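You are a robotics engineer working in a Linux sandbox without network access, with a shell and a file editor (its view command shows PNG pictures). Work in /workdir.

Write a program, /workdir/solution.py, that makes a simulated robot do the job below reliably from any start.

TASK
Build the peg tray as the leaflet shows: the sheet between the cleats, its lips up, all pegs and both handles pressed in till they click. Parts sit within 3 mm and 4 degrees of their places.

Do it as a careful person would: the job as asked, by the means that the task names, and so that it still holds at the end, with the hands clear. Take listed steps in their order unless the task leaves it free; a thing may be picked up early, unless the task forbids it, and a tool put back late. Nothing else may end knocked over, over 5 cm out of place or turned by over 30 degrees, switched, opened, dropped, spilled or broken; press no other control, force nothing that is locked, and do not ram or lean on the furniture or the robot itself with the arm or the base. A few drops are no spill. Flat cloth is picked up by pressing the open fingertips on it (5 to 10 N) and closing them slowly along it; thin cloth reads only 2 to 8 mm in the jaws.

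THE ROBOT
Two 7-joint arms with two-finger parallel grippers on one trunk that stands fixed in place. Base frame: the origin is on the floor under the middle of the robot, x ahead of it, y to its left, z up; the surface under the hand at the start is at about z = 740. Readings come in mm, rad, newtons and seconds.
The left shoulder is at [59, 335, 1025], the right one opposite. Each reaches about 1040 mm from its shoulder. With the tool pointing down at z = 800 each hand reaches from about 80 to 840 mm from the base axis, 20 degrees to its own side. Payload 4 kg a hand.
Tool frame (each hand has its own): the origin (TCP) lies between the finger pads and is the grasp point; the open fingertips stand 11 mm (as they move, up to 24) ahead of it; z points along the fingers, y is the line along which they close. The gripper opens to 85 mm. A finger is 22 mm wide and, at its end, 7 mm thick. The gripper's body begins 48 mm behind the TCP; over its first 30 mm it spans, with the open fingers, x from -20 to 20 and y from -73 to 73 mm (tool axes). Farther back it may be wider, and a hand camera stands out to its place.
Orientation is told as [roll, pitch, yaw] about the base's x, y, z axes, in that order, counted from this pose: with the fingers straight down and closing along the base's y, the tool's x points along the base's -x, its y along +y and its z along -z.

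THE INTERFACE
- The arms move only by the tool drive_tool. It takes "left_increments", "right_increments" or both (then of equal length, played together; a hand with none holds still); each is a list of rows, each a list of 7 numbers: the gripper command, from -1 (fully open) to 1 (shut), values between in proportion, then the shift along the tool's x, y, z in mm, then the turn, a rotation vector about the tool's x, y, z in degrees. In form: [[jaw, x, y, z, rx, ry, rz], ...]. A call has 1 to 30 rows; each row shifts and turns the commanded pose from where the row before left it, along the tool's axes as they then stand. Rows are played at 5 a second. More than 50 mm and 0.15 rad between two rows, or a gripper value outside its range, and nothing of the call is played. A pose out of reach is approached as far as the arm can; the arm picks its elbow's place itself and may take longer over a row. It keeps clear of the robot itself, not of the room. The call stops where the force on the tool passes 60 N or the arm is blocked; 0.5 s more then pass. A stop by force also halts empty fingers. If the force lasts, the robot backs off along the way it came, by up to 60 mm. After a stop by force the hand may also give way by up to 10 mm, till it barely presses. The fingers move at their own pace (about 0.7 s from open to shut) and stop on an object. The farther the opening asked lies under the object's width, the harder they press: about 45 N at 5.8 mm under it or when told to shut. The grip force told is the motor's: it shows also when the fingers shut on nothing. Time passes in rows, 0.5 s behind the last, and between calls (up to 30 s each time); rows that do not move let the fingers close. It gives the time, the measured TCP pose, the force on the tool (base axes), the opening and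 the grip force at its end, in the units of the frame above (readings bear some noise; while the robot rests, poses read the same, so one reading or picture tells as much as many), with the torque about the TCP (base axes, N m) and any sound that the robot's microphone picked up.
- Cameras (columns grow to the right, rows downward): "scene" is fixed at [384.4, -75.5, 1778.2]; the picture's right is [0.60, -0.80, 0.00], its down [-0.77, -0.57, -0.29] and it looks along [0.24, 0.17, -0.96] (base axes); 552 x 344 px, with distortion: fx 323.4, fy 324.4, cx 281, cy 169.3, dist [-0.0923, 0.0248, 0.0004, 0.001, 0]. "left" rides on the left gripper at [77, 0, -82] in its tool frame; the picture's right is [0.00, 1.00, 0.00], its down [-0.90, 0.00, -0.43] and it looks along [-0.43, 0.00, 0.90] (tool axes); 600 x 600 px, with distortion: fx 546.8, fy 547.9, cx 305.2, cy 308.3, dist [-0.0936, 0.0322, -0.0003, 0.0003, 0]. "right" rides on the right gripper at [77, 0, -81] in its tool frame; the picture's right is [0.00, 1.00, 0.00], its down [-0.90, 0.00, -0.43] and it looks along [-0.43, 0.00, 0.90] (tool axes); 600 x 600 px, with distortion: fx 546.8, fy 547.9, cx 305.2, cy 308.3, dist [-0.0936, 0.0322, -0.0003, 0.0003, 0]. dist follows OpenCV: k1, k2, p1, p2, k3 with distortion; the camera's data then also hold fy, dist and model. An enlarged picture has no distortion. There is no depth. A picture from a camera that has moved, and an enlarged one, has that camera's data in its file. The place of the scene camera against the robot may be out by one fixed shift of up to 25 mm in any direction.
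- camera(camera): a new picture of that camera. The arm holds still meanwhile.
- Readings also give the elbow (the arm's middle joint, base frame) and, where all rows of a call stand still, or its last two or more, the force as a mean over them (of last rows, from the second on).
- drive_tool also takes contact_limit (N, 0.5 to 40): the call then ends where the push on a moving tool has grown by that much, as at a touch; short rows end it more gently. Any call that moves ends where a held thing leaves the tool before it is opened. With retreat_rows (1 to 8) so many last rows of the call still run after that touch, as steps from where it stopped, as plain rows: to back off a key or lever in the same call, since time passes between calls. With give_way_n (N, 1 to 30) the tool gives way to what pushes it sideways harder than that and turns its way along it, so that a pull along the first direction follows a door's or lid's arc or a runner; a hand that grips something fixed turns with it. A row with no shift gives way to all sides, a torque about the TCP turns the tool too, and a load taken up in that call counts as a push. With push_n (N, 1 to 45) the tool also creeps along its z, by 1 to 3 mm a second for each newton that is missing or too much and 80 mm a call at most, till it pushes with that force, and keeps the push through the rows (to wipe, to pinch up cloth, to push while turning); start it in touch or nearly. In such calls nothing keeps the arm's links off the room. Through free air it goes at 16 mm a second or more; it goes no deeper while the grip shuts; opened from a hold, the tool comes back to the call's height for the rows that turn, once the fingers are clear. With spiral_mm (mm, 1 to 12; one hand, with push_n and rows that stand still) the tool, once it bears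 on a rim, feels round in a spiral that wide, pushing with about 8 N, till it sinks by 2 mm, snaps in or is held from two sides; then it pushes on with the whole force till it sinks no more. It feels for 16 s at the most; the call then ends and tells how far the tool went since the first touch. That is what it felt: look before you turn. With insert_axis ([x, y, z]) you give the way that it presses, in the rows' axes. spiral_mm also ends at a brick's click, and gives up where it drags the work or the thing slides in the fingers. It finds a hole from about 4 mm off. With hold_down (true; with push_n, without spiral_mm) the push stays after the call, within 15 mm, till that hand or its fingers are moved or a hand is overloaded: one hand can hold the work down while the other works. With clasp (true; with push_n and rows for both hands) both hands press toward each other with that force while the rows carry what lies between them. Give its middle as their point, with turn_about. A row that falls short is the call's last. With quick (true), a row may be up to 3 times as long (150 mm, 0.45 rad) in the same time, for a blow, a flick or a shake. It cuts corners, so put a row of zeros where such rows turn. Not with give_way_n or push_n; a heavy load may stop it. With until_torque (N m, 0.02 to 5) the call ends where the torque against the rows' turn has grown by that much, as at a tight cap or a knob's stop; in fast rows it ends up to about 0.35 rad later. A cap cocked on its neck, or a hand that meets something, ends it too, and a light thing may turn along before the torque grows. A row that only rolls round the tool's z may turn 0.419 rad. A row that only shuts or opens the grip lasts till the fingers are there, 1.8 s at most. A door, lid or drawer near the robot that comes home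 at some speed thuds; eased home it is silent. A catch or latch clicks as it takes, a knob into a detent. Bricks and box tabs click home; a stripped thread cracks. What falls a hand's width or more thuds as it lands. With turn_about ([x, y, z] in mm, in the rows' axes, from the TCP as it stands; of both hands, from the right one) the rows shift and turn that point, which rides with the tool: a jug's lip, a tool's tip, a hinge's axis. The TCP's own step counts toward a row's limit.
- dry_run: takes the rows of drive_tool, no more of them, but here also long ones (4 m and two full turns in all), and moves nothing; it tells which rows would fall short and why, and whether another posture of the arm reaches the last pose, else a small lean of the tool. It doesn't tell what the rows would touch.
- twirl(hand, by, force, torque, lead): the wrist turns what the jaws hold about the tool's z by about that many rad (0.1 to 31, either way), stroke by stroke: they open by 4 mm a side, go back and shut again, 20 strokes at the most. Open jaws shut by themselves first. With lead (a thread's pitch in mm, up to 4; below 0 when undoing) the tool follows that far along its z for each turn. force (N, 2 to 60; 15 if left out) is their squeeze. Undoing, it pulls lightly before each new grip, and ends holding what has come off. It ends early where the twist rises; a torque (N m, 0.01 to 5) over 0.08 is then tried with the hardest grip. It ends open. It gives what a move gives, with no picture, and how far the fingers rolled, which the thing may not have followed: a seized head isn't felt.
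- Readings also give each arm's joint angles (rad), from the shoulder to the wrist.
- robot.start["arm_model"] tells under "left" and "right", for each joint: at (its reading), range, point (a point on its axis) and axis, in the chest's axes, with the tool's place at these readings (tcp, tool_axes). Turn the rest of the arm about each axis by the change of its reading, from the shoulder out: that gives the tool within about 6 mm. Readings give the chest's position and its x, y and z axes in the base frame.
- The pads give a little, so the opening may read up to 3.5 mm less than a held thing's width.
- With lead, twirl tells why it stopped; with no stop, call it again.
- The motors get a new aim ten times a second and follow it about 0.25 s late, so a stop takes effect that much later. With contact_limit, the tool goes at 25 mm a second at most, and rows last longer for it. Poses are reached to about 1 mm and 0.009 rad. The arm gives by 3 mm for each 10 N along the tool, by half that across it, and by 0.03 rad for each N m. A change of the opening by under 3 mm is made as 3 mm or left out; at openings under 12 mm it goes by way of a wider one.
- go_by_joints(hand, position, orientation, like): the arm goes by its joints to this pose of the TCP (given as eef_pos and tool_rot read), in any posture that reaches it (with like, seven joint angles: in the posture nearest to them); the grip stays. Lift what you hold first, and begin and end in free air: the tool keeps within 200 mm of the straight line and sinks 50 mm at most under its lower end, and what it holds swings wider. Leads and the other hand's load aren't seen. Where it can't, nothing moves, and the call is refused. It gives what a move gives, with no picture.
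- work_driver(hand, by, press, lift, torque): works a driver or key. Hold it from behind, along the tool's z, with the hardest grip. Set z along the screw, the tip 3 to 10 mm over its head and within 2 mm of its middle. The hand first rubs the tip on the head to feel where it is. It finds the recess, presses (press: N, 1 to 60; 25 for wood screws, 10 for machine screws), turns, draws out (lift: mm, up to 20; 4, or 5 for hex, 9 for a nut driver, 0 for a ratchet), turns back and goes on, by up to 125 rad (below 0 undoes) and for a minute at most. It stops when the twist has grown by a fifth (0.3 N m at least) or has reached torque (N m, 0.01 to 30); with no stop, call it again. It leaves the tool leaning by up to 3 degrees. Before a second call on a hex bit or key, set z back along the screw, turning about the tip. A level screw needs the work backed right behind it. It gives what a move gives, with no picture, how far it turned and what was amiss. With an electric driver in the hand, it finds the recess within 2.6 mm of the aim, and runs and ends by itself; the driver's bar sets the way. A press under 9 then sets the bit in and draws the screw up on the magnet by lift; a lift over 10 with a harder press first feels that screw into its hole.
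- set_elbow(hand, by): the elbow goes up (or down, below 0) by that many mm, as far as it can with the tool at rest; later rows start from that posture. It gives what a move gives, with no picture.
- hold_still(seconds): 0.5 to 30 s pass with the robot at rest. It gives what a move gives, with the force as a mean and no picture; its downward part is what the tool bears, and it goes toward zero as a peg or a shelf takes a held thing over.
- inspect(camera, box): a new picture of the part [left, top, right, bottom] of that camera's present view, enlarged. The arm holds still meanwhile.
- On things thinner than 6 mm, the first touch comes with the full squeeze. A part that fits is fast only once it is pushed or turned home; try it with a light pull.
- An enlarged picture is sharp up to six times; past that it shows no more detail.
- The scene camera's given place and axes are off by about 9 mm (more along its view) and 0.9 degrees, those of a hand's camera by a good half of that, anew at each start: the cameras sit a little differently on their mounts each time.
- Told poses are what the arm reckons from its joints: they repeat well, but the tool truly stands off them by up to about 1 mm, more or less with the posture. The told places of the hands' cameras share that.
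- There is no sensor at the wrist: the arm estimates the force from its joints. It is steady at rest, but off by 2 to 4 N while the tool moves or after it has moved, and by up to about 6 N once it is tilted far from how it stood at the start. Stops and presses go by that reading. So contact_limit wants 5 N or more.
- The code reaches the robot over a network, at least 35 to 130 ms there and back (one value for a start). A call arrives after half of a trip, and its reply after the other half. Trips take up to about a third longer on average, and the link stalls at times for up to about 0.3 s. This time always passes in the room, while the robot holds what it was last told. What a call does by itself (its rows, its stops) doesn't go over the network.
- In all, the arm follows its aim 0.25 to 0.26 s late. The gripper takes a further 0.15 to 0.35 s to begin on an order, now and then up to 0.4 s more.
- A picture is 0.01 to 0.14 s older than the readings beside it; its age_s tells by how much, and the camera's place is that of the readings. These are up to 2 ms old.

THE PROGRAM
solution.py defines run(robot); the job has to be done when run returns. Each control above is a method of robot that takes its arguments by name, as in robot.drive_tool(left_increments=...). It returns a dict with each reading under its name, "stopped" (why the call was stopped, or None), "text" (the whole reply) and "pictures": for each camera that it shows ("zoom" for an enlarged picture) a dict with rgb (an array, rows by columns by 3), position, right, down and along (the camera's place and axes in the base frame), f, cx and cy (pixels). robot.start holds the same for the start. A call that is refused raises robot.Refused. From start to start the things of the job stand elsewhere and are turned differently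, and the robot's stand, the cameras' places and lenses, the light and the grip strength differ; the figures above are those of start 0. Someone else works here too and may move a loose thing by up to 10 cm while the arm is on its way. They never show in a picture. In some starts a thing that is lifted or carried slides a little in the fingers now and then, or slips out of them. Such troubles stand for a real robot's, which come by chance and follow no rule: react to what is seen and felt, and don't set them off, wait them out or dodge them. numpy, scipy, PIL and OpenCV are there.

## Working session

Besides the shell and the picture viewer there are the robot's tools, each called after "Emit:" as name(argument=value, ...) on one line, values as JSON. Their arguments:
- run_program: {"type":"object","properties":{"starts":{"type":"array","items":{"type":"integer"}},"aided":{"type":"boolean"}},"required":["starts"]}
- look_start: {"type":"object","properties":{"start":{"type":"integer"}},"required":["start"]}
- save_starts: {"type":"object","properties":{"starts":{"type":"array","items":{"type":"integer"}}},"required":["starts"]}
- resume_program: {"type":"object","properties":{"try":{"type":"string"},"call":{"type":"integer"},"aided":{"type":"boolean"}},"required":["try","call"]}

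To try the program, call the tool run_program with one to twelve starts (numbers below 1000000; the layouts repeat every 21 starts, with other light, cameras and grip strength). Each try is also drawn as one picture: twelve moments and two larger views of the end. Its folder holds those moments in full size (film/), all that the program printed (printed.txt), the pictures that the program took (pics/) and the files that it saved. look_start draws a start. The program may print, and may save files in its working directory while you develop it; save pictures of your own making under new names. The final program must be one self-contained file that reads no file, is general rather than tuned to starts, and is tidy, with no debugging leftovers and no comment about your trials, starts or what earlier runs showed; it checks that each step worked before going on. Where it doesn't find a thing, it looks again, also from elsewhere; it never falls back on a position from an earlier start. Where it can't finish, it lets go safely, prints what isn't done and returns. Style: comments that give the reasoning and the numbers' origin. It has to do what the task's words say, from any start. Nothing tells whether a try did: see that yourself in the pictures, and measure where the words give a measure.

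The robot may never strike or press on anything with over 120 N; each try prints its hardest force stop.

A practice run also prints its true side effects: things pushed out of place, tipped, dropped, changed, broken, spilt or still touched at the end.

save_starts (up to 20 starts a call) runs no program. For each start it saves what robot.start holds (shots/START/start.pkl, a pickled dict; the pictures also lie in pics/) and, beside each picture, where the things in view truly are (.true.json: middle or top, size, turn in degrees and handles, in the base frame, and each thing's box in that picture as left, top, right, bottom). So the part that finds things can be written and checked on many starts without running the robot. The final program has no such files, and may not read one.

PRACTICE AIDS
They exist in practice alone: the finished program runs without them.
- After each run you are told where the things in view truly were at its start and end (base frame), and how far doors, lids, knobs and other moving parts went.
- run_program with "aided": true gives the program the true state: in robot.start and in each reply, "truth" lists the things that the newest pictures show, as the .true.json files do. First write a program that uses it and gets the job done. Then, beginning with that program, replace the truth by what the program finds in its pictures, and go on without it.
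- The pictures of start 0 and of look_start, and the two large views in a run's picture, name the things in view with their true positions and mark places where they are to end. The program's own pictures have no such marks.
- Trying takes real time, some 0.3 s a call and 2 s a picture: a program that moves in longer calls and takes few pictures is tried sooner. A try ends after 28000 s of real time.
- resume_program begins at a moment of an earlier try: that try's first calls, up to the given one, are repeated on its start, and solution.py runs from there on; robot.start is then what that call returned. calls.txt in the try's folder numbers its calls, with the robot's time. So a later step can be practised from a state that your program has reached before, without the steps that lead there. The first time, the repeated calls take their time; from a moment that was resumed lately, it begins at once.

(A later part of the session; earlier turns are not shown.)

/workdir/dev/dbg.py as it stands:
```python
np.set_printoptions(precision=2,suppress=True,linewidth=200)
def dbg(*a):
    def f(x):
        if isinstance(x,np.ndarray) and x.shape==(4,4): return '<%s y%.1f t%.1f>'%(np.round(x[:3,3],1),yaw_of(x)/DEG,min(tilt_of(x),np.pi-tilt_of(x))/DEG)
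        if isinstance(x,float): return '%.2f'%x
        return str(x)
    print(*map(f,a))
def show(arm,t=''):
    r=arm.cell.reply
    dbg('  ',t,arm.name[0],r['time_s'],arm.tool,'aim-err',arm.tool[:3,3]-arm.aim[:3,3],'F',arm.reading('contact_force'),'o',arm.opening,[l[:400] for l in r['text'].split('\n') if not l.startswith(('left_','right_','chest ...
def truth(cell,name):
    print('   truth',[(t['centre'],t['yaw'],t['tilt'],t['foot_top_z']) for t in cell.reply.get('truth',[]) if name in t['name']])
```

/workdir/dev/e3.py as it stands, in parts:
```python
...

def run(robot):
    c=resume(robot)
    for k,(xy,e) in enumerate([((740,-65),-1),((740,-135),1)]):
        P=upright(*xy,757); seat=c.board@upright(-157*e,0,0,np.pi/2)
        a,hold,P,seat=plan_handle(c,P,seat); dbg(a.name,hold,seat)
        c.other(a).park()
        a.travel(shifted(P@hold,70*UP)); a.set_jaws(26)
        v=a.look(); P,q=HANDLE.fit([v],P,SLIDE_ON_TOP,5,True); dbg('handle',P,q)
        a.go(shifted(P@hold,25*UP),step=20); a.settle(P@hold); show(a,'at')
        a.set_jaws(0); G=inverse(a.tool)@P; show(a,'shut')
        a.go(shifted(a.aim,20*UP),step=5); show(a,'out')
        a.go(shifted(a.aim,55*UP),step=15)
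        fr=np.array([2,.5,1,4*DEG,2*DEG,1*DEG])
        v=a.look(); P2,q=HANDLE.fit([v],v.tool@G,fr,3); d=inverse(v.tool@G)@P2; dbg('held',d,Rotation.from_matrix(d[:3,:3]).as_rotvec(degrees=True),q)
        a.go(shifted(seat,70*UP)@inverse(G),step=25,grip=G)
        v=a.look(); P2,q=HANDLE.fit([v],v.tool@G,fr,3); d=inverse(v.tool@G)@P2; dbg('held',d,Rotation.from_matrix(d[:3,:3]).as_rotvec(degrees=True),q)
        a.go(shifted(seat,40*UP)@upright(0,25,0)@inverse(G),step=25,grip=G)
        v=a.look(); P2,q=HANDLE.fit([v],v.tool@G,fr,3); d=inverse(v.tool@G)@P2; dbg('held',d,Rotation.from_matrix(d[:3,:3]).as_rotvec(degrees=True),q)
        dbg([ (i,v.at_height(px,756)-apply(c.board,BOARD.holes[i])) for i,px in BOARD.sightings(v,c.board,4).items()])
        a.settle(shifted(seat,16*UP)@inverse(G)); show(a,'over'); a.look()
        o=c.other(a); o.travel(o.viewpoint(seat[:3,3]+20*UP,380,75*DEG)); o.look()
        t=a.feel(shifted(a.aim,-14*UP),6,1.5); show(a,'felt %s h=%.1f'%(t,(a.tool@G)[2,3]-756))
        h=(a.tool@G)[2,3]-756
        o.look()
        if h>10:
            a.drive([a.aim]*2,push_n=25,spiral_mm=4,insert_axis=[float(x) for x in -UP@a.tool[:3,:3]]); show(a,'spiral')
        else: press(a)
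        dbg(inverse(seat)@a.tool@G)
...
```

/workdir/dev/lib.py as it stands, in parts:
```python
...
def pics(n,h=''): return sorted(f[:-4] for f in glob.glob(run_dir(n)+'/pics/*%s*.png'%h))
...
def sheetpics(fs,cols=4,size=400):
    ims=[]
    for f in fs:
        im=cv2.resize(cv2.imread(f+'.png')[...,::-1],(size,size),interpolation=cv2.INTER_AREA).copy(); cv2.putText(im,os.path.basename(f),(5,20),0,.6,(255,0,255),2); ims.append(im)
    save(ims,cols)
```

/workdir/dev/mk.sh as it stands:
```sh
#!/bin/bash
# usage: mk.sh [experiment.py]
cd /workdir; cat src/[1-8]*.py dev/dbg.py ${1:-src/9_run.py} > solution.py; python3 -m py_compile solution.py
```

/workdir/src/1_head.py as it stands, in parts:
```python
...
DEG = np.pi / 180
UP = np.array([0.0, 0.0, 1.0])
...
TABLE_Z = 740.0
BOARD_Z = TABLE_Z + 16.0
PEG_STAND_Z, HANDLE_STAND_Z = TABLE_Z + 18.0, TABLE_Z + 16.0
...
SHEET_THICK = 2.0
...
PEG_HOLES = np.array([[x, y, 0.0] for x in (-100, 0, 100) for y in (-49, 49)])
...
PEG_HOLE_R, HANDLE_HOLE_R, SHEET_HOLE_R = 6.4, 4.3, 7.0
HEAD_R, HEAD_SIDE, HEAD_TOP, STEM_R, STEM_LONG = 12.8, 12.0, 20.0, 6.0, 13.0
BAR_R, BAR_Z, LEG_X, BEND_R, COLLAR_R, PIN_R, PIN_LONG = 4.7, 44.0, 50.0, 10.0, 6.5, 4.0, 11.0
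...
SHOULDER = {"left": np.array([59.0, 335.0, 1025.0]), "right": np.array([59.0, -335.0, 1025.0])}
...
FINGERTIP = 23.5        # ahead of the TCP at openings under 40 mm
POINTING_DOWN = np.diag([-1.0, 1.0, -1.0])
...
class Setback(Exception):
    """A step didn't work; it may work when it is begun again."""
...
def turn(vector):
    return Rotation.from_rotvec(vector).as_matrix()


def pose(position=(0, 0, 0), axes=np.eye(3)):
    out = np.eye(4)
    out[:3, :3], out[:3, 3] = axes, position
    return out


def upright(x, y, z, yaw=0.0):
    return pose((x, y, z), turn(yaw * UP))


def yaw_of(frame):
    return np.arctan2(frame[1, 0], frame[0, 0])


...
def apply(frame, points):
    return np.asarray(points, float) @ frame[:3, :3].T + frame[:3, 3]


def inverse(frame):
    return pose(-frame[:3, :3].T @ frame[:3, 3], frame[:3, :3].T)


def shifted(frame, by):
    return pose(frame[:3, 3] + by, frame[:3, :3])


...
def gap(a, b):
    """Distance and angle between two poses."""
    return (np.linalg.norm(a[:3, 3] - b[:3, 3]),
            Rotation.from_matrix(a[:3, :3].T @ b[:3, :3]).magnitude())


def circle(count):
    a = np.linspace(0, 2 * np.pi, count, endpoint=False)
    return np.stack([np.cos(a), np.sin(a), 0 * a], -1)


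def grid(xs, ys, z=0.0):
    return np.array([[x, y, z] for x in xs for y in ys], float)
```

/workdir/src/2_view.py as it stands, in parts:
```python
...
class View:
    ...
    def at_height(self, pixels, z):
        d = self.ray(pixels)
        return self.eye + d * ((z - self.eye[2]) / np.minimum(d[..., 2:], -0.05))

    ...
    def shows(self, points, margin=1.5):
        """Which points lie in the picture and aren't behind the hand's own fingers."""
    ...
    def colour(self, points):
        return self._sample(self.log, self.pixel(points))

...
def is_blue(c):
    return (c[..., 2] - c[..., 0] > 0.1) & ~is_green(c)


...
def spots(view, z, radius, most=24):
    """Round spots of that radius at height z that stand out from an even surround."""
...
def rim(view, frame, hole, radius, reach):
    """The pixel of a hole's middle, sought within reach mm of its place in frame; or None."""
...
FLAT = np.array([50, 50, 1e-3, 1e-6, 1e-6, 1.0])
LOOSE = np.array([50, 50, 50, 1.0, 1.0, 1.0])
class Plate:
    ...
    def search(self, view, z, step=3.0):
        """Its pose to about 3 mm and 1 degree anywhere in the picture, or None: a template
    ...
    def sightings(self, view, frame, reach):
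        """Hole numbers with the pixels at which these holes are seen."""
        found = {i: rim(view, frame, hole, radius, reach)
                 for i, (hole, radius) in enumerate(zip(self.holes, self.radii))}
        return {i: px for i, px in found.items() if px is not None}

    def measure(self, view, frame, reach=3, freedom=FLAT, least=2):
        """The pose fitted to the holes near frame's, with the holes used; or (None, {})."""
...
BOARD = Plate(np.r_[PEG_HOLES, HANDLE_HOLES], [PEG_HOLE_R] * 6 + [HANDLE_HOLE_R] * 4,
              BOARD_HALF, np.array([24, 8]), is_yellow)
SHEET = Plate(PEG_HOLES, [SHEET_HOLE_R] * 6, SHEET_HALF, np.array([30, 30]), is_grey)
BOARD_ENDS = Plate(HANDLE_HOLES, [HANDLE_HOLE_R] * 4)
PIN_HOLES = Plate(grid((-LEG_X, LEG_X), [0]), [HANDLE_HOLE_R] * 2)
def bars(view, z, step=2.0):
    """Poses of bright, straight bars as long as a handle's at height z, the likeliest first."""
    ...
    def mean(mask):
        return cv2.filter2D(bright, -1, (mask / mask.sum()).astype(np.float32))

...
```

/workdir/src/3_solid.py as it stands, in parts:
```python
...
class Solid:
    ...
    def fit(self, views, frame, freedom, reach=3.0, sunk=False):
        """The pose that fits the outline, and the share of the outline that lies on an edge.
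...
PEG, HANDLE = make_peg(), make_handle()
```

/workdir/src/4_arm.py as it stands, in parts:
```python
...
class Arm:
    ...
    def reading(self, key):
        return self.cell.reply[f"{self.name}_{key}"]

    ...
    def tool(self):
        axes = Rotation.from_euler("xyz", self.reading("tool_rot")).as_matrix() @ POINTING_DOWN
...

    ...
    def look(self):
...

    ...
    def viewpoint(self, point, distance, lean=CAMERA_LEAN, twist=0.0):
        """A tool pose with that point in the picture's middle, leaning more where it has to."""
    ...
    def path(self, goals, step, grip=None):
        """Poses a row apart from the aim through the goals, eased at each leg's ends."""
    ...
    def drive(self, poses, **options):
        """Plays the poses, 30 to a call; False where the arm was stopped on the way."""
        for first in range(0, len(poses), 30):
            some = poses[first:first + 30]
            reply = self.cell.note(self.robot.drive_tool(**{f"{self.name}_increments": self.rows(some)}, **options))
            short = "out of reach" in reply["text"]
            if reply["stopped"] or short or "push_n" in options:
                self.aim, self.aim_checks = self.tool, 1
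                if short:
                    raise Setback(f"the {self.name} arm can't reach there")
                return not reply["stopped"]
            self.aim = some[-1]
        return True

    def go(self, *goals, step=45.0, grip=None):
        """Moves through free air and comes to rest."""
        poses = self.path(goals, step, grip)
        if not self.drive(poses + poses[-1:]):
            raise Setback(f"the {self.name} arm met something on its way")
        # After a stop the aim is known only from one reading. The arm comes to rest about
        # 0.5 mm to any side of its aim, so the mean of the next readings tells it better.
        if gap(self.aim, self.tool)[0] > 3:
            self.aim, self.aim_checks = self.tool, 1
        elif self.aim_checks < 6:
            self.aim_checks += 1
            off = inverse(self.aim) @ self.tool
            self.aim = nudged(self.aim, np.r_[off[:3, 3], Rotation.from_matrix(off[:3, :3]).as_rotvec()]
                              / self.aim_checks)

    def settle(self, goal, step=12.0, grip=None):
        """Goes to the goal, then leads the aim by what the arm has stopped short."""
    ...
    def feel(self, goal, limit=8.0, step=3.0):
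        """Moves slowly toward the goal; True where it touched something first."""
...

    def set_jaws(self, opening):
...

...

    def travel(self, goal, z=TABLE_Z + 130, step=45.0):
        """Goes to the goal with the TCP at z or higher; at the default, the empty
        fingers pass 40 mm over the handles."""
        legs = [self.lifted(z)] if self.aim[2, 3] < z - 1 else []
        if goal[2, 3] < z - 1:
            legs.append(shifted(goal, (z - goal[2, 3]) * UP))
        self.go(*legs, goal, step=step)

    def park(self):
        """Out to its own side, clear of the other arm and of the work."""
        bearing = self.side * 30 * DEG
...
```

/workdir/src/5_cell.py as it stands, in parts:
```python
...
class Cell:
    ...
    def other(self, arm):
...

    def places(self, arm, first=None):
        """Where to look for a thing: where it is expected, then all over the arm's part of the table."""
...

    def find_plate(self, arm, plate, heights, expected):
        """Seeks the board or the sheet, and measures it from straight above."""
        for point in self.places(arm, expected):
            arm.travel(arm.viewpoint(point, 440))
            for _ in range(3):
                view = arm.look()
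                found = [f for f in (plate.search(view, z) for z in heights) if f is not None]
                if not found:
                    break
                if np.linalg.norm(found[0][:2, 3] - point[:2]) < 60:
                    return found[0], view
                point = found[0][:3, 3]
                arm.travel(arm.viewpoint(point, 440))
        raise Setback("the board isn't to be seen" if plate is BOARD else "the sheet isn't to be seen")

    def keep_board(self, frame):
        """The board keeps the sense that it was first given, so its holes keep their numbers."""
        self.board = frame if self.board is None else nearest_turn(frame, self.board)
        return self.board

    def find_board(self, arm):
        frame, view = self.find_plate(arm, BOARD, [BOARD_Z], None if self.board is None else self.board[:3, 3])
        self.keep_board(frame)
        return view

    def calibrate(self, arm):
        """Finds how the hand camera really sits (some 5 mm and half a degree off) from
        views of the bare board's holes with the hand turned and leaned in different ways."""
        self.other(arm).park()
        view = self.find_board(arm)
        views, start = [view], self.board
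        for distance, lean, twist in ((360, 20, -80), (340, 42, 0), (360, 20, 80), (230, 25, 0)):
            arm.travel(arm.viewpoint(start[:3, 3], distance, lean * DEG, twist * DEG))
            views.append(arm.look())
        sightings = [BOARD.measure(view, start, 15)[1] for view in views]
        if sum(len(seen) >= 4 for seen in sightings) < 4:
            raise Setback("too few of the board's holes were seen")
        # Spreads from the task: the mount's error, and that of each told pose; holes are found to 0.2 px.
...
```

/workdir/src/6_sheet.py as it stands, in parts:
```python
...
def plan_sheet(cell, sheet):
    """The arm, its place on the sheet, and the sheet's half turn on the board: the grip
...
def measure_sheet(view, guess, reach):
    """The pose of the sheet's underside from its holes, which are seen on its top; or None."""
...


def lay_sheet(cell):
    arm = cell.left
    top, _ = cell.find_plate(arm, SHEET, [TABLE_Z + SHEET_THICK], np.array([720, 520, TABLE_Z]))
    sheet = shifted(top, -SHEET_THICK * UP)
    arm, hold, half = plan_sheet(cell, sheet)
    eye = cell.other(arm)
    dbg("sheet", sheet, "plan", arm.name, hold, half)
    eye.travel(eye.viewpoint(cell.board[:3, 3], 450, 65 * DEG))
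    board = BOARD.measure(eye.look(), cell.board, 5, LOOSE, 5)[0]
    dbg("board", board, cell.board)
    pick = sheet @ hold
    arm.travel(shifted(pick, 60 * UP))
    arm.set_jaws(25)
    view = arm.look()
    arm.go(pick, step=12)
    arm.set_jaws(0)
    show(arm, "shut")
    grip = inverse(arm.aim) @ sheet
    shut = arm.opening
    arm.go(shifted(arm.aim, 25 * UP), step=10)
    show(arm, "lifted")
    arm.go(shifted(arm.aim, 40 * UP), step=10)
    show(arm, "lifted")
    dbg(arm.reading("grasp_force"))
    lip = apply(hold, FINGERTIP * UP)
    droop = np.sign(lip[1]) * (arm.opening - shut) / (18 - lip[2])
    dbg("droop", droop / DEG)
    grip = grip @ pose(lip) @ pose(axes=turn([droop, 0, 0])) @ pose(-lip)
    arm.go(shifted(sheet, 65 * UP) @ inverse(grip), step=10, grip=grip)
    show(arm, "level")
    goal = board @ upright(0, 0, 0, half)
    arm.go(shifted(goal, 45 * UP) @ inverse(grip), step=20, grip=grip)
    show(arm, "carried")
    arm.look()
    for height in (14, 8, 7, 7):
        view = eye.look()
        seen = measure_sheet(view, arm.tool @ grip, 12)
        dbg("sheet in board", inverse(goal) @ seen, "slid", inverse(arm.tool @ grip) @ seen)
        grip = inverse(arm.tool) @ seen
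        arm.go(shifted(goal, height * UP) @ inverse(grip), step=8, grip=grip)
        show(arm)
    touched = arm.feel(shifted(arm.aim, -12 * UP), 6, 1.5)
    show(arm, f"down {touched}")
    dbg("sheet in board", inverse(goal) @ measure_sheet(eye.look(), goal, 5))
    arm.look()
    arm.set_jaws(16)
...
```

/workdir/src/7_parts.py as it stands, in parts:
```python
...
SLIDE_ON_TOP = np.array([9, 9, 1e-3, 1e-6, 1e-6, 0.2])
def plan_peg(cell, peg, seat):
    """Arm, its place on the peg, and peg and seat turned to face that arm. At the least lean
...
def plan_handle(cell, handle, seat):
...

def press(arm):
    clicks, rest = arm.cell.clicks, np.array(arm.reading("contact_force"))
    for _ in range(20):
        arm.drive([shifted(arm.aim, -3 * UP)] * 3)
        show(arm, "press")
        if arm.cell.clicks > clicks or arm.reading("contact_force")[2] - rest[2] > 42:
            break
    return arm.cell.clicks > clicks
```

```bash
cd /workdir && python3 - <<'E'
s=open('src/5_cell.py').read()
old=s[s.index("    def find_plate("):s.index("    def keep_board(")]
new='''    def find_plate(self, arm, plate, z, expected):
        """Seeks the board or the sheet; gives its pose and a view of it from straight above."""
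        self.other(arm).park()
        for point in self.places(arm, expected):
            for _ in range(3):
                arm.travel(arm.viewpoint(point, 440), opening=85)
                view = arm.look()
                found = plate.search(view, z)
                if found is None:
                    break
                if np.linalg.norm(found[:2, 3] - point[:2]) < 40:
                    measured = plate.measure(view, found, 7)[0]
                    # Once it is built, no hole of the board is left to be seen.
                    if measured is not None or plate is BOARD:
                        return (found if measured is None else measured), view
                    break
                point = found[:3, 3]
        raise Setback("the board isn't to be seen" if plate is BOARD else "the sheet isn't to be seen")

'''
s=s.replace(old,new)
s=s.replace('''        frame, view = self.find_plate(arm, BOARD, [BOARD_Z], None if self.board is None else self.board[:3, 3])
        self.keep_board(frame)
''','''        frame, view = self.find_plate(arm, BOARD, BOARD_Z, None if self.board is None else self.board[:3, 3])
        # The sheet may lie a little askew, so only the handles' holes tell the board's place for sure.
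        ends = BOARD_ENDS.measure(view, frame, 3)[0]
        self.keep_board(frame if ends is None else ends)
''')
s=s.replace('''        self.other(arm).park()
        view = self.find_board(arm)''','''        view = self.find_board(arm)''')
open('src/5_cell.py','w').write(s)
s=open('src/4_arm.py').read()
s=s.replace('''    def travel(self, goal, z=TABLE_Z + 130, step=45.0):
        """Goes to the goal with the TCP at z or higher; at the default, the empty
        fingers pass 40 mm over the handles."""
''','''    def travel(self, goal, z=TABLE_Z + 130, step=45.0, opening=None):
        """Goes to the goal with the TCP at z or higher; at the default, the empty
        fingers pass 40 mm over the handles. The jaws change once it is there."""
''')
s=s.replace('''        self.go(*legs, goal, step=step)
''','''        self.go(*legs, goal, step=step)
        if opening is not None and abs(self.opening - opening) > 3:
            self.set_jaws(opening)
''')
s=s.replace('''                    raise Setback(f"the {self.name} arm can't reach there")''','''                    show(self, "SHORT")
                    raise Setback(f"the {self.name} arm can't reach there")''')
s=s.replace('''            raise Setback(f"the {self.name} arm met something on its way")''','''            show(self, "STOPPED")
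            raise Setback(f"the {self.name} arm met something on its way")''')
open('src/4_arm.py','w').write(s)

s=open('src/6_sheet.py').read()
s=s[:s.index("def lay_sheet")]+'''def lay_sheet(cell):
    top, _ = cell.find_plate(cell.left, SHEET, TABLE_Z + SHEET_THICK, np.array([720, 520, TABLE_Z]))
    sheet = shifted(top, -SHEET_THICK * UP)
    arm, hold, half = plan_sheet(cell, sheet)
    eye = cell.other(arm)
    dbg("sheet", sheet, "plan", arm.name, hold, half)
    eye.travel(eye.viewpoint(cell.board[:3, 3], 450, 65 * DEG))
    board = BOARD.measure(eye.look(), cell.board, 5, LOOSE, 5)[0]
    dbg("board", board, cell.board)
    pick = sheet @ hold
    arm.travel(shifted(pick, 60 * UP), opening=25)
    view = arm.look()
    dbg("holes", list(SHEET.sightings(view, top, 3)))
    arm.settle(pick)
    arm.set_jaws(0)
    grip, shut = inverse(arm.tool) @ sheet, arm.opening
    arm.go(shifted(arm.aim, 65 * UP), step=10)
    lip = apply(hold, FINGERTIP * UP)
    droop = np.sign(lip[1]) * (arm.opening - shut + 0.2) / (18 - lip[2])
    dbg("droop", droop / DEG, arm.reading("grasp_force"))
    grip = grip @ pose(lip) @ pose(axes=turn([droop, 0, 0])) @ pose(-lip)
    goal = board @ upright(0, 0, 0, half)
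    arm.go(shifted(sheet, 65 * UP) @ inverse(grip), shifted(goal, 45 * UP) @ inverse(grip), step=20, grip=grip)
    show(arm, "carried")
    for height in (12, 7, 7, 7, 7, 7):
        seen = measure_sheet(eye.look(), arm.tool @ grip, 12)
        off = inverse(goal) @ seen
        dbg("sheet in board", off, "slid", inverse(arm.tool @ grip) @ seen)
        if off[2, 3] < 9 and abs(off[:2, 3]).max() < 0.35 and abs(yaw_of(off)) < 0.15 * DEG:
            break
        grip = inverse(arm.tool) @ seen
        arm.go(shifted(goal, height * UP) @ inverse(seen) @ arm.aim, step=8, grip=grip)
    touched = arm.feel(shifted(arm.aim, -12 * UP), 6, 1.5)
    dbg("down", touched, inverse(goal) @ measure_sheet(eye.look(), goal, 5))
    arm.set_jaws(16)
    arm.go(shifted(arm.aim, 60 * UP), step=15)
    dbg("laid", inverse(goal) @ measure_sheet(eye.look(), goal, 5))
'''
open('src/6_sheet.py','w').write(s)

s=open('src/7_parts.py').read()
s=s[:s.index("def press(arm):")]+'''def on_stand(view, frame, around):
    """Whether the blue of a stand shows at these points about the part."""
    points = apply(frame, around)
    return is_blue(view.colour(points))[view.shows(points)].sum() >= 0.4 * len(around)


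def pegs_in(view):
    found = [upright(*p[:2], PEG_STAND_Z) for p in spots(view, PEG_STAND_Z + HEAD_SIDE, HEAD_R)]
    fits = [PEG.fit([view], f, SLIDE_ON_TOP, 4, True) for f in found if on_stand(view, f, 19 * circle(12))]
    return [frame for frame, share in fits if share > 0.6]


def handles_in(view):
    found = [shifted(f, -BAR_Z * UP) for f in bars(view, HANDLE_STAND_Z + BAR_Z)]
    return [f for f in found if on_stand(view, f, grid(np.linspace(-40, 40, 5), (-14, 14)))]


def find_parts(cell, finder, first):
    arm = cell.right
    cell.left.park()
    for point in cell.places(arm, first):
        arm.travel(arm.viewpoint(point, 420), opening=85)
        found = finder(arm.look())
        if found:
            return found
    raise Setback("no more parts are to be seen")


def press(arm, limit, rest):
    """Lowers the aim in steps of some 4 N till a click or that force; True at a click."""
    clicks = arm.cell.clicks
    while arm.cell.clicks == clicks and arm.reading("contact_force")[2] - rest < limit:
        arm.drive([shifted(arm.aim, -3 * UP)] * 3)
        arm.log.append("%.1f/%.0f,%.0f,%.0f%s" % ((arm.tool @ arm.G)[2, 3] - arm.Z, *arm.reading("contact_force"), "*" * (arm.cell.clicks - clicks)))
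        if gap(arm.aim, arm.tool)[0] > 45 or (arm.tool @ arm.G)[2, 3] - arm.Z < -8:
            break
    return arm.cell.clicks > clicks


def insert(arm, grip, seat, pin_long, rim_at):
    above = shifted(seat, (pin_long + 3) * UP) @ inverse(grip)
    arm.go(shifted(above, 12 * UP), step=20, grip=grip)
    arm.settle(above, grip=grip)
    arm.log, arm.G, arm.Z = [], grip, seat[2, 3]
    arm.look(); held_truth(arm, grip)
    rest = arm.reading("contact_force")[2]
    clicked = press(arm, 8, rest)
    if not clicked and (arm.tool @ grip)[2, 3] - seat[2, 3] > rim_at:
        clicks = arm.cell.clicks
        arm.drive([arm.aim] * 2, push_n=12, spiral_mm=4, insert_axis=[float(x) for x in -UP @ arm.tool[:3, :3]])
        show(arm, "spiral")
        clicked = arm.cell.clicks > clicks
    clicked = clicked or press(arm, 50, rest)
    if clicked:
        press(arm, arm.reading("contact_force")[2] - rest + 5, rest)
    dbg("pressed", clicked, " ".join(arm.log), "at", inverse(seat) @ arm.tool @ grip)
    arm.drive(arm.path([arm.tool], 5))
    return clicked


def fit_peg(cell, hole, peg):
    view = cell.find_board(cell.left)
    seat = cell.board @ upright(*PEG_HOLES[hole][:2], SHEET_THICK)
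    px = rim(view, seat, np.zeros(3), SHEET_HOLE_R, 3)
    askew = np.zeros(3) if px is None else view.at_height(px, seat[2, 3]) - seat[:3, 3]
    arm, hold, peg, seat = plan_peg(cell, peg, seat)
    dbg("PEG", hole, arm.name, hold, "board", cell.board, "askew", askew)
    cell.other(arm).park()
    back = -70 * (peg @ hold)[:3, 2]
    arm.travel(shifted(peg @ hold, back), z=TABLE_Z + 110, opening=35)
    peg, share = PEG.fit([arm.look()], peg, SLIDE_ON_TOP * [1, 1, 1, 1, 1, 0], 5, True)
    arm.go(shifted(peg @ hold, 25 * UP), step=20)
    arm.settle(peg @ hold)
    arm.set_jaws(0)
    grip = inverse(arm.tool) @ peg
    arm.go(shifted(arm.aim, 20 * UP), step=6)
    view = arm.look()
    held, share2 = PEG.fit([view], view.tool @ grip, np.array([3, 1, 1e-3, 1e-6, 1e-6, 1e-6]), 3, True)
    dbg("peg", peg, share, "held", inverse(view.tool @ grip) @ held, share2)
    held_truth(arm, grip)
    grip = inverse(view.tool) @ held
    back = -70 * (seat @ hold)[:3, 2]
    arm.travel(shifted(seat @ inverse(grip), back), z=TABLE_Z + 110, step=30)
    view = arm.look()
    held, share2 = PEG.fit([view], view.tool @ grip, np.array([3, 0.3, 1e-3, 1e-6, 1e-6, 1e-6]), 3, True)
    px = rim(view, seat, np.zeros(3), SHEET_HOLE_R, 6)
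    if px is None:
        raise Setback("the hole isn't where it was")
    moved = view.at_height(px, seat[2, 3]) - 0.7 * askew - seat[:3, 3]
    dbg("hole", moved, "held", inverse(view.tool @ grip) @ held, share2)
    clicked = insert(arm, grip, shifted(seat, moved), STEM_LONG, 9.5)
    arm.set_jaws(35)
    arm.go(shifted(arm.aim, 40 * UP), step=20)
    return clicked


def pin_view(frame, grip):
    """A tool pose from which its camera sees both holes at frame, past the held handle."""
    ahead = np.sign(grip[0, 0])
    return frame @ upright(-45 * ahead, 0, 75) @ upright(0, 0, 0) @ inverse(grip)


def fit_handle(cell, end, handles):
    cell.find_board(cell.left)
    seats = [cell.board @ upright(x, 0, 0, np.pi / 2) for x in (-157, 157)]
    handle = handles.pop(0)
    arm, hold, handle, seat = plan_handle(cell, handle, seats[end])
    dbg("HANDLE", end, arm.name, hold, handle, seat)
    cell.other(arm).park()
    arm.travel(shifted(handle @ hold, 70 * UP), opening=26)
    handle, share = HANDLE.fit([arm.look()], handle, SLIDE_ON_TOP, 5, True)
    arm.go(shifted(handle @ hold, 25 * UP), step=20)
    arm.settle(handle @ hold)
    arm.set_jaws(0)
    gripped = arm.tool
    grip = inverse(gripped) @ handle
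    arm.go(shifted(arm.aim, 18 * UP), step=5)
    arm.go(shifted(arm.aim, 52 * UP), step=15)
    arm.go(pin_view(handle, grip), step=20)
    view = arm.look()
    socket = PIN_HOLES.measure(view, handle, 4, FLAT + [0, 0, 0.5, 0, 0, 0])[0]
    dbg("handle", handle, share, "socket", socket)
    if socket is not None:
        grip = inverse(gripped) @ socket
    held_truth(arm, grip)
    arm.go(pin_view(seat, grip), step=25, grip=grip)
    view = arm.look()
    found = PIN_HOLES.measure(view, seat, 5, FLAT + [0, 0, 0.5, 0, 0, 0])[0]
    dbg("seat", seat, "found", found)
    clicked = insert(arm, grip, seat if found is None else found, PIN_LONG, 8.5)
    arm.set_jaws(26)
    arm.go(shifted(arm.aim, 40 * UP), step=20)
    return clicked
'''
open('src/7_parts.py','w').write(s)
open('dev/dbg.py','a').write('''
def held_truth(arm,grip):
    p=arm.tool@grip; T=arm.cell.robot.hold_still(seconds=0.5).get('truth',[])
    T=[t for t in T if ('peg' in t['name'] or 'handle' in t['name']) and np.linalg.norm(np.array(t['centre'])-p[:3,3])<40]
    for t in T[:]:
        c=apply(p,[0,0,3.5 if 'peg' in t['name'] else 19]); d=(np.array(t['centre'])-c)
        if np.linalg.norm(d)<20: dbg('   true-believed',d@p[:3,:3],'tilt',t['tilt'],'yaw',t['yaw'],yaw_of(p)/DEG)
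''')
open('src/9_run.py','w').write('''

def run(robot):
    cell = Cell(robot)
    cell.calibrate(cell.right)
    cell.calibrate(cell.left)
    lay_sheet(cell)
    import pickle; c=cell; pickle.dump((c.board,c.left.mount,c.right.mount,c.left.mount_error,c.right.mount_error),open('state.pkl','wb'))
    pegs = find_parts(cell, pegs_in, np.array([620, -125, TABLE_Z]))
    handles = find_parts(cell, handles_in, np.array([740, -125, TABLE_Z]))
    dbg("pegs", *pegs, "handles", *handles)
    pegs.sort(key=lambda p: -p[1, 3])
    handles.sort(key=lambda p: -p[1, 3])
    done = [fit_peg(cell, hole, peg) for hole, peg in zip(range(6), pegs)]
    far = int((cell.board[:3, 3] - SHOULDER["right"]) @ cell.board[:3, 0] > 0)
    done += [fit_handle(cell, end, handles) for end in (far, 1 - far)]
    cell.find_board(cell.left)
    cell.left.park()
    print("done", done)
''')
E
dev/mk.sh
```

```text
(no output)
```

Emit:
run_program(starts=[0], aided=true)

```text
start 0: the program ran to its end; ended at 454 s after 295 calls; force stops 0; side effects: none; picture: runs/013_start0/film.png
truly, at the start (base frame, mm): tray board middle [682.0, 187.0, 750.0], turned -110.0 degrees; facing sheet middle [685.0, 534.0, 749.0], turned 174.0 degrees; locating peg middle [555.0, -52.0, 761.0], turned -90.0 degrees; locating peg middle [555.0, -100.0, 761.0], turned -90.0 degrees; locating peg middle [555.0, -148.0, 761.0], turned -90.0 degrees; locating peg middle [605.0, -52.0, 761.0], turned -90.0 degrees; locating peg middle [605.0, -100.0, 761.0], turned -90.0 degrees; locating peg middle [605.0, -148.0, 761.0], turned -90.0 degrees; carrying handle middle [740.0, -65.0, 775.0], turned -90.0 degrees; carrying handle middle [740.0, -135.0, 775.0], turned -90.0 degrees
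truly, at the end (base frame, mm): tray board middle [687.0, 183.0, 750.0], turned -110.0 degrees; facing sheet middle [688.0, 183.0, 765.0], turned 70.0 degrees; locating peg middle [555.0, -52.0, 761.0], turned -90.0 degrees; locating peg middle [555.0, -100.0, 761.0], turned -90.0 degrees; locating peg middle [641.0, 200.0, 762.0], turned -58.0 degrees; locating peg middle [700.0, 72.0, 762.0], turned -77.0 degrees; locating peg middle [607.0, 106.0, 761.0], turned -74.0 degrees; locating peg middle [733.0, 167.0, 761.0], turned -62.0 degrees; carrying handle middle [748.0, 302.0, 764.0], turned 73.0 degrees; carrying handle middle [740.0, -135.0, 775.0], turned -90.0 degrees
4  1.8  -0.66] tilt 0 yaw -74.00 -22.82
pressed True 12.6/1,-2,1 10.4/1,-1,3 9.0/0,-2,6 6.1/0,-2,6 5.5/-0,-1,8 4.4/-3,0,12 0.3/-3,1,8* 0.2/-5,1,14 at <[-0.2  0.1  0.2] y-0.0 t0.4>
PEG 2 left <[-10.1   0.   28.7] y-0.0 t25.5> board <[684.6 184.4 756. ] y70.0 t0.0> askew [ 0.23 -0.03  0.  ]
peg <[ 603.8 -149.   758. ] y-41.5 t0.0> 1.00 held <[-0.2 -0.3 -0. ] y0.0 t0.0> 0.88
   true-believed [0.19 1.41 0.2 ] tilt 0 yaw -90.00 -41.53
hole [-0.   -0.32  0.  ] held <[ 0.1 -0.1 -0. ] y-0.0 t0.0> 0.70
   true-believed [0.82 1.38 0.32] tilt 0 yaw -63.00 -14.06
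pressed True 12.3/2,-1,-0 10.5/2,-1,1 9.1/1,-1,4 6.4/1,0,3 5.7/-1,0,6 4.9/-2,1,9 4.1/-3,2,12 0.1/-4,2,11* -0.0/-6,2,14 -0.1/-5,1,17 at <[ 1.8 -0.3 -0.1] y0.1 t0.9>
PEG 3 left <[-10.1   0.   28.7] y-0.0 t25.5> board <[686.9 183.1 756. ] y70.0 t0.0> askew [0.31 0.08 0.  ]
peg <[ 553.7 -148.9  758. ] y-44.3 t0.0> 1.00 held <[-0.4  0.1 -0. ] y0.0 t0.0> 0.90
   true-believed [ 0.14  1.56 -0.08] tilt 0 yaw -90.00 -44.27
hole [-0.02 -0.76  0.  ] held <[ 0.2 -0.  -0. ] y-0.0 t0.0> 0.50
   true-believed [ 0.43  1.72 -0.7 ] tilt 0 yaw -59.00 -12.98
pressed True 12.8/2,-2,-1 10.8/0,-2,1 9.3/-0,-2,4 6.4/-0,-1,3 5.7/-2,0,7 4.9/-3,0,11 0.5/-1,0,8* 0.5/-2,1,11 0.4/-4,2,16 at <[-0.   0.2  0.4] y0.1 t0.7>
HANDLE 1 left <[-2.6  0.5 53.6] y0.8 t15.3> <[728.1 -64.2 756. ] y0.0 t0.0> <[740.8 330.3 756. ] y-20.0 t0.0>
handle <[724.6 -61.6 756. ] y-0.0 t0.0> 0.42 socket None
   true-believed [14.74 -1.78 -0.37] tilt 4 yaw -90.00 -0.00
seat <[740.8 330.3 756. ] y-20.0 t0.0> found <[740.6 330.3 756.1] y-20.1 t0.0>
   true-believed [14.83 -1.6  -0.28] tilt 4 yaw -110.00 -20.28
   spiral l 367.60 <[738.7 330.2 818.2] y-21.2 t16.0> aim-err [0. 0. 0.] F [2.7, -2.7, 6.7] o 9.50 ['the left tool went since the first touch: [-0.1, -2.0, -3.0]']
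pressed False 11.2/-1,-1,-0 11.1/-2,-1,3 11.1/-4,-1,7 8.1/1,-3,9 8.0/-1,-3,14 8.0/-4,-2,18 7.8/-5,-1,22 7.8/-7,-1,26 7.6/-7,-1,30 7.8/-8,-0,33 7.2/-8,2,36 5.4/-7,2,37 3.1/-8,1,39 0.6/-8,2,39 -2.5/-7,2,39 -5.1/-6,1,39 -25.6/0,-2,16 at <[  3.8  -2.2 -25.6] y-0.9 t1.0>
HANDLE 0 right <[-1.6  0.  53.9] y-0.0 t9.0> <[752.1 -64.2 756. ] y0.0 t0.0> <[633.3  34.4 756. ] y-20.0 t0.0>
handle <[749.2 -59.9 756. ] y0.0 t0.0> 0.31 socket None
seat <[633.3  34.4 756. ] y-20.0 t0.0> found <[634.6  35.1 756.1] y-19.7 t0.0>
pressed False 11.0/0,2,1 8.1/-2,1,0 5.1/0,-0,2 2.1/-0,-0,1 -1.0/0,0,1 -4.1/0,1,2 -7.1/0,0,1 -10.0/0,2,0 -13.1/-1,1,0 at <[ -0.7  -0.7 -13.1] y-0.1 t0.3>
done [True, True, True, True, False, False]
```

```bash
cd /workdir && head -28 runs/013_start0/printed.txt | cut -c1-330; cat > /tmp/t.py <<'E'
exec(open('dev/lib.py').read())
f=pics(13,'right'); print([os.path.basename(p) for p in f])
sheetpics(f[15:17],2,600)
E
python3 /tmp/t.py
```

```text
calibrated right [6.7  0.16 5.07] [-0.67 -0.41  0.53] slip 0.67 rms 0.06 [10, 10, 8, 9, 5] <[682.5 187.  756. ] y69.7 t0.0>
calibrated left [-2.29  0.15  6.53] [ 0.51  0.12 -0.  ] slip 0.64 rms 0.07 [10, 10, 9, 10, 4] <[681.7 186.  756. ] y69.4 t0.0>
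sheet <[684.7 532.4 740. ] y174.2 t0.0> plan left <[ 0.  94.  26.5] y180.0 t0.0> 0
board <[682.3 187.6 756. ] y69.7 t0.1> <[681.7 186.  756. ] y69.4 t0.0>
holes [3]
droop 0.76 39.60
   carried l 92.40 <[593.7 220.  827.5] y-110.0 t1.1> aim-err [-0.91  0.41 -0.03] F [1.8, -3.0, -3.6] o 1.90 
sheet in board <[ 1.6  0.1 43.5] y0.4 t0.6> slid <[ 1.3 -0.9 -1.6] y0.2 t0.6>
sheet in board <[-0.6 -0.1 12.4] y-0.0 t0.3> slid <[-0.5  0.1  0.9] y0.1 t0.2>
sheet in board <[ 0.6 -0.1  7.2] y0.0 t0.3> slid <[ 0.2  0.2 -0.7] y-0.1 t0.1>
sheet in board <[ 0.  -0.   6.8] y-0.0 t0.1> slid <[-0.2  0.1  0.3] y-0.0 t0.1>
down True <[0.1 0.4 1.3] y-0.0 t0.2>
laid <[-0.1 -0.2  0.5] y-0.0 t0.1>
pegs <[ 605.  -148.7  758. ] y-0.1 t0.0> <[ 555.2 -148.7  758. ] y2.0 t0.0> <[ 605.1 -100.9  758. ] y-0.4 t0.0> <[605.  -52.9 758. ] y-3.8 t0.0> handles <[ 742.1 -134.2  756. ] y0.0 t0.0> <[728.1 -64.2 756. ] y0.0 t0.0> <[752.1 -64.2 756. ] y0.0 t0.0> <[ 602.1 -114.2  756. ] y44.0 t0.0> <[ 566.1 -104.2  756. ] y92.0 t0.0>
PEG 0 left <[-10.1   0.   28.7] y-0.0 t25.5> board <[681.8 186.1 756. ] y69.4 t0.0> askew [0.22 0.23 0.  ]
peg <[603.9 -53.2 758. ] y-35.4 t0.0> 1.00 held <[-0.3 -0.3 -0. ] y-0.0 t0.0> 0.90
   true-believed [ 0.32  1.29 -0.2 ] tilt 0 yaw -90.00 -35.39
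hole [ 0.52 -0.19  0.  ] held <[ 0.2 -0.1 -0. ] y-0.0 t0.0> 0.57
   true-believed [ 0.31  1.46 -0.55] tilt 1 yaw -77.00 -22.52
pressed True 12.7/-0,-1,1 10.3/-2,1,3 9.5/-2,1,5 6.4/-2,0,6 5.6/-3,1,9 4.9/-4,2,12 4.1/-5,2,14 0.6/-3,1,13* 0.6/-5,1,18 0.2/-5,1,20 at <[ 3.1 -0.   0.2] y-0.1 t1.4>
PEG 1 left <[-10.1   0.   28.7] y-0.0 t25.5> board <[684.2 184.3 756. ] y70.0 t0.0> askew [0.21 0.47 0.  ]
peg <[ 604.  -101.2  758. ] y-38.6 t0.0> 1.00 held <[-0.6  0.2 -0. ] y-0.0 t0.0> 0.93
   true-believed [ 0.07  1.5  -0.1 ] tilt 0 yaw -90.00 -38.60
hole [ 0.21 -0.5   0.  ] held <[-0.  -0.1 -0. ] y0.0 t0.0> 0.70
   true-believed [ 1.04  1.8  -0.66] tilt 0 yaw -74.00 -22.82
pressed True 12.6/1,-2,1 10.4/1,-1,3 9.0/0,-2,6 6.1/0,-2,6 5.5/-0,-1,8 4.4/-3,0,12 0.3/-3,1,8* 0.2/-5,1,14 at <[-0.2  0.1  0.2] y-0.0 t0.4>
PEG 2 left <[-10.1   0.   28.7] y-0.0 t25.5> board <[684.6 184.4 756. ] y70.0 t0.0> askew [ 0.23 -0.03  0.  ]
peg <[ 603.8 -149.   758. ] y-41.5 t0.0> 1.00 held <[-0.2 -0.3 -0. ] y0.0 t0.0> 0.88
['000_right', '005_right', '007_right', '010_right', '012_right', '015_right', '017_right', '020_right', '022_right', '041_right', '056_right', '058_right', '060_right', '063_right', '065_right', '069_right', '073_right', '075_right', '296_right', '307_right', '310_right', '316_right']
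```

View /tmp/a.png

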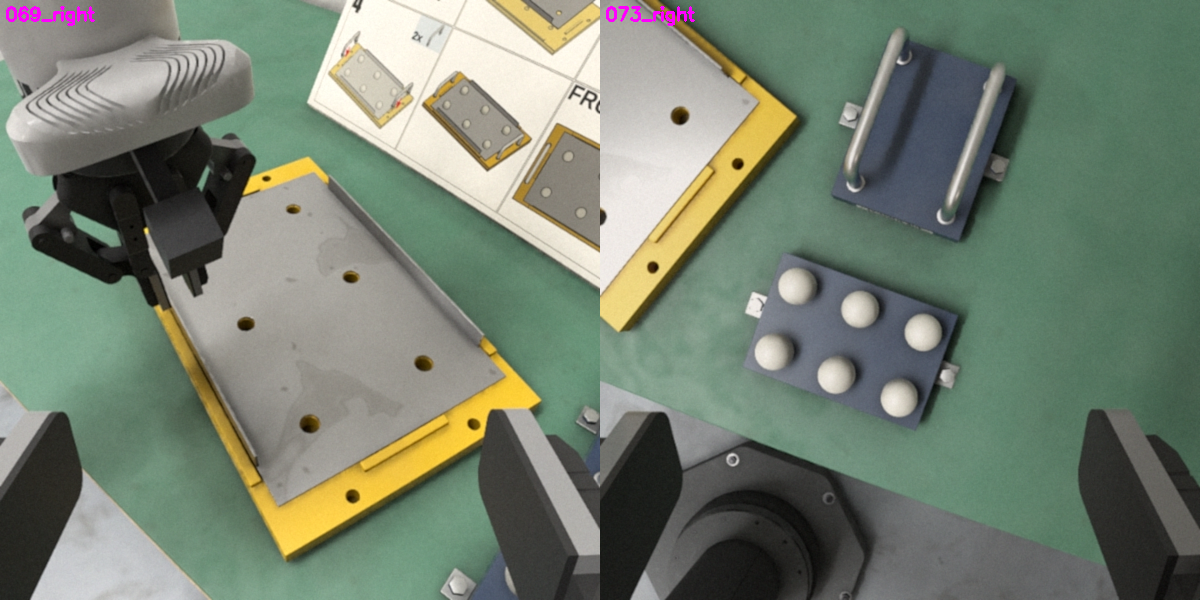

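```bash
cd /workdir && cat > dev/e4.py <<'E'
def run(robot):
    c=Cell(robot)
    import pickle
    c.calibrate(c.right)
    a=c.right
    a.travel(a.viewpoint(np.array([670,-125,740.]),420),opening=85); v=a.look()
    T=c.robot.camera(camera='right')['truth']
    H=[upright(*t['centre'][:2],756) for t in T if 'handle' in t['name']]
    out=[v]
    a.travel(a.viewpoint(np.mean([h[:3,3] for h in H],0),260),opening=85); out.append(a.look())
    for h,(al,ac) in zip(H,[(-10,0),(-15,20)]):
        axes = turn([ac*DEG, 0, 0]) @ turn([0, al*DEG, 0]) @ turn(np.pi * UP) @ POINTING_DOWN
        a.travel(shifted(h@pose(BAR_Z * UP - 10 * axes[:, 2], axes),70*UP),opening=26); out.append(a.look())
    pickle.dump((a.mount_error,T),open('t.pkl','wb'))
E
dev/mk.sh dev/e4.py
```

```text
(no output)
```

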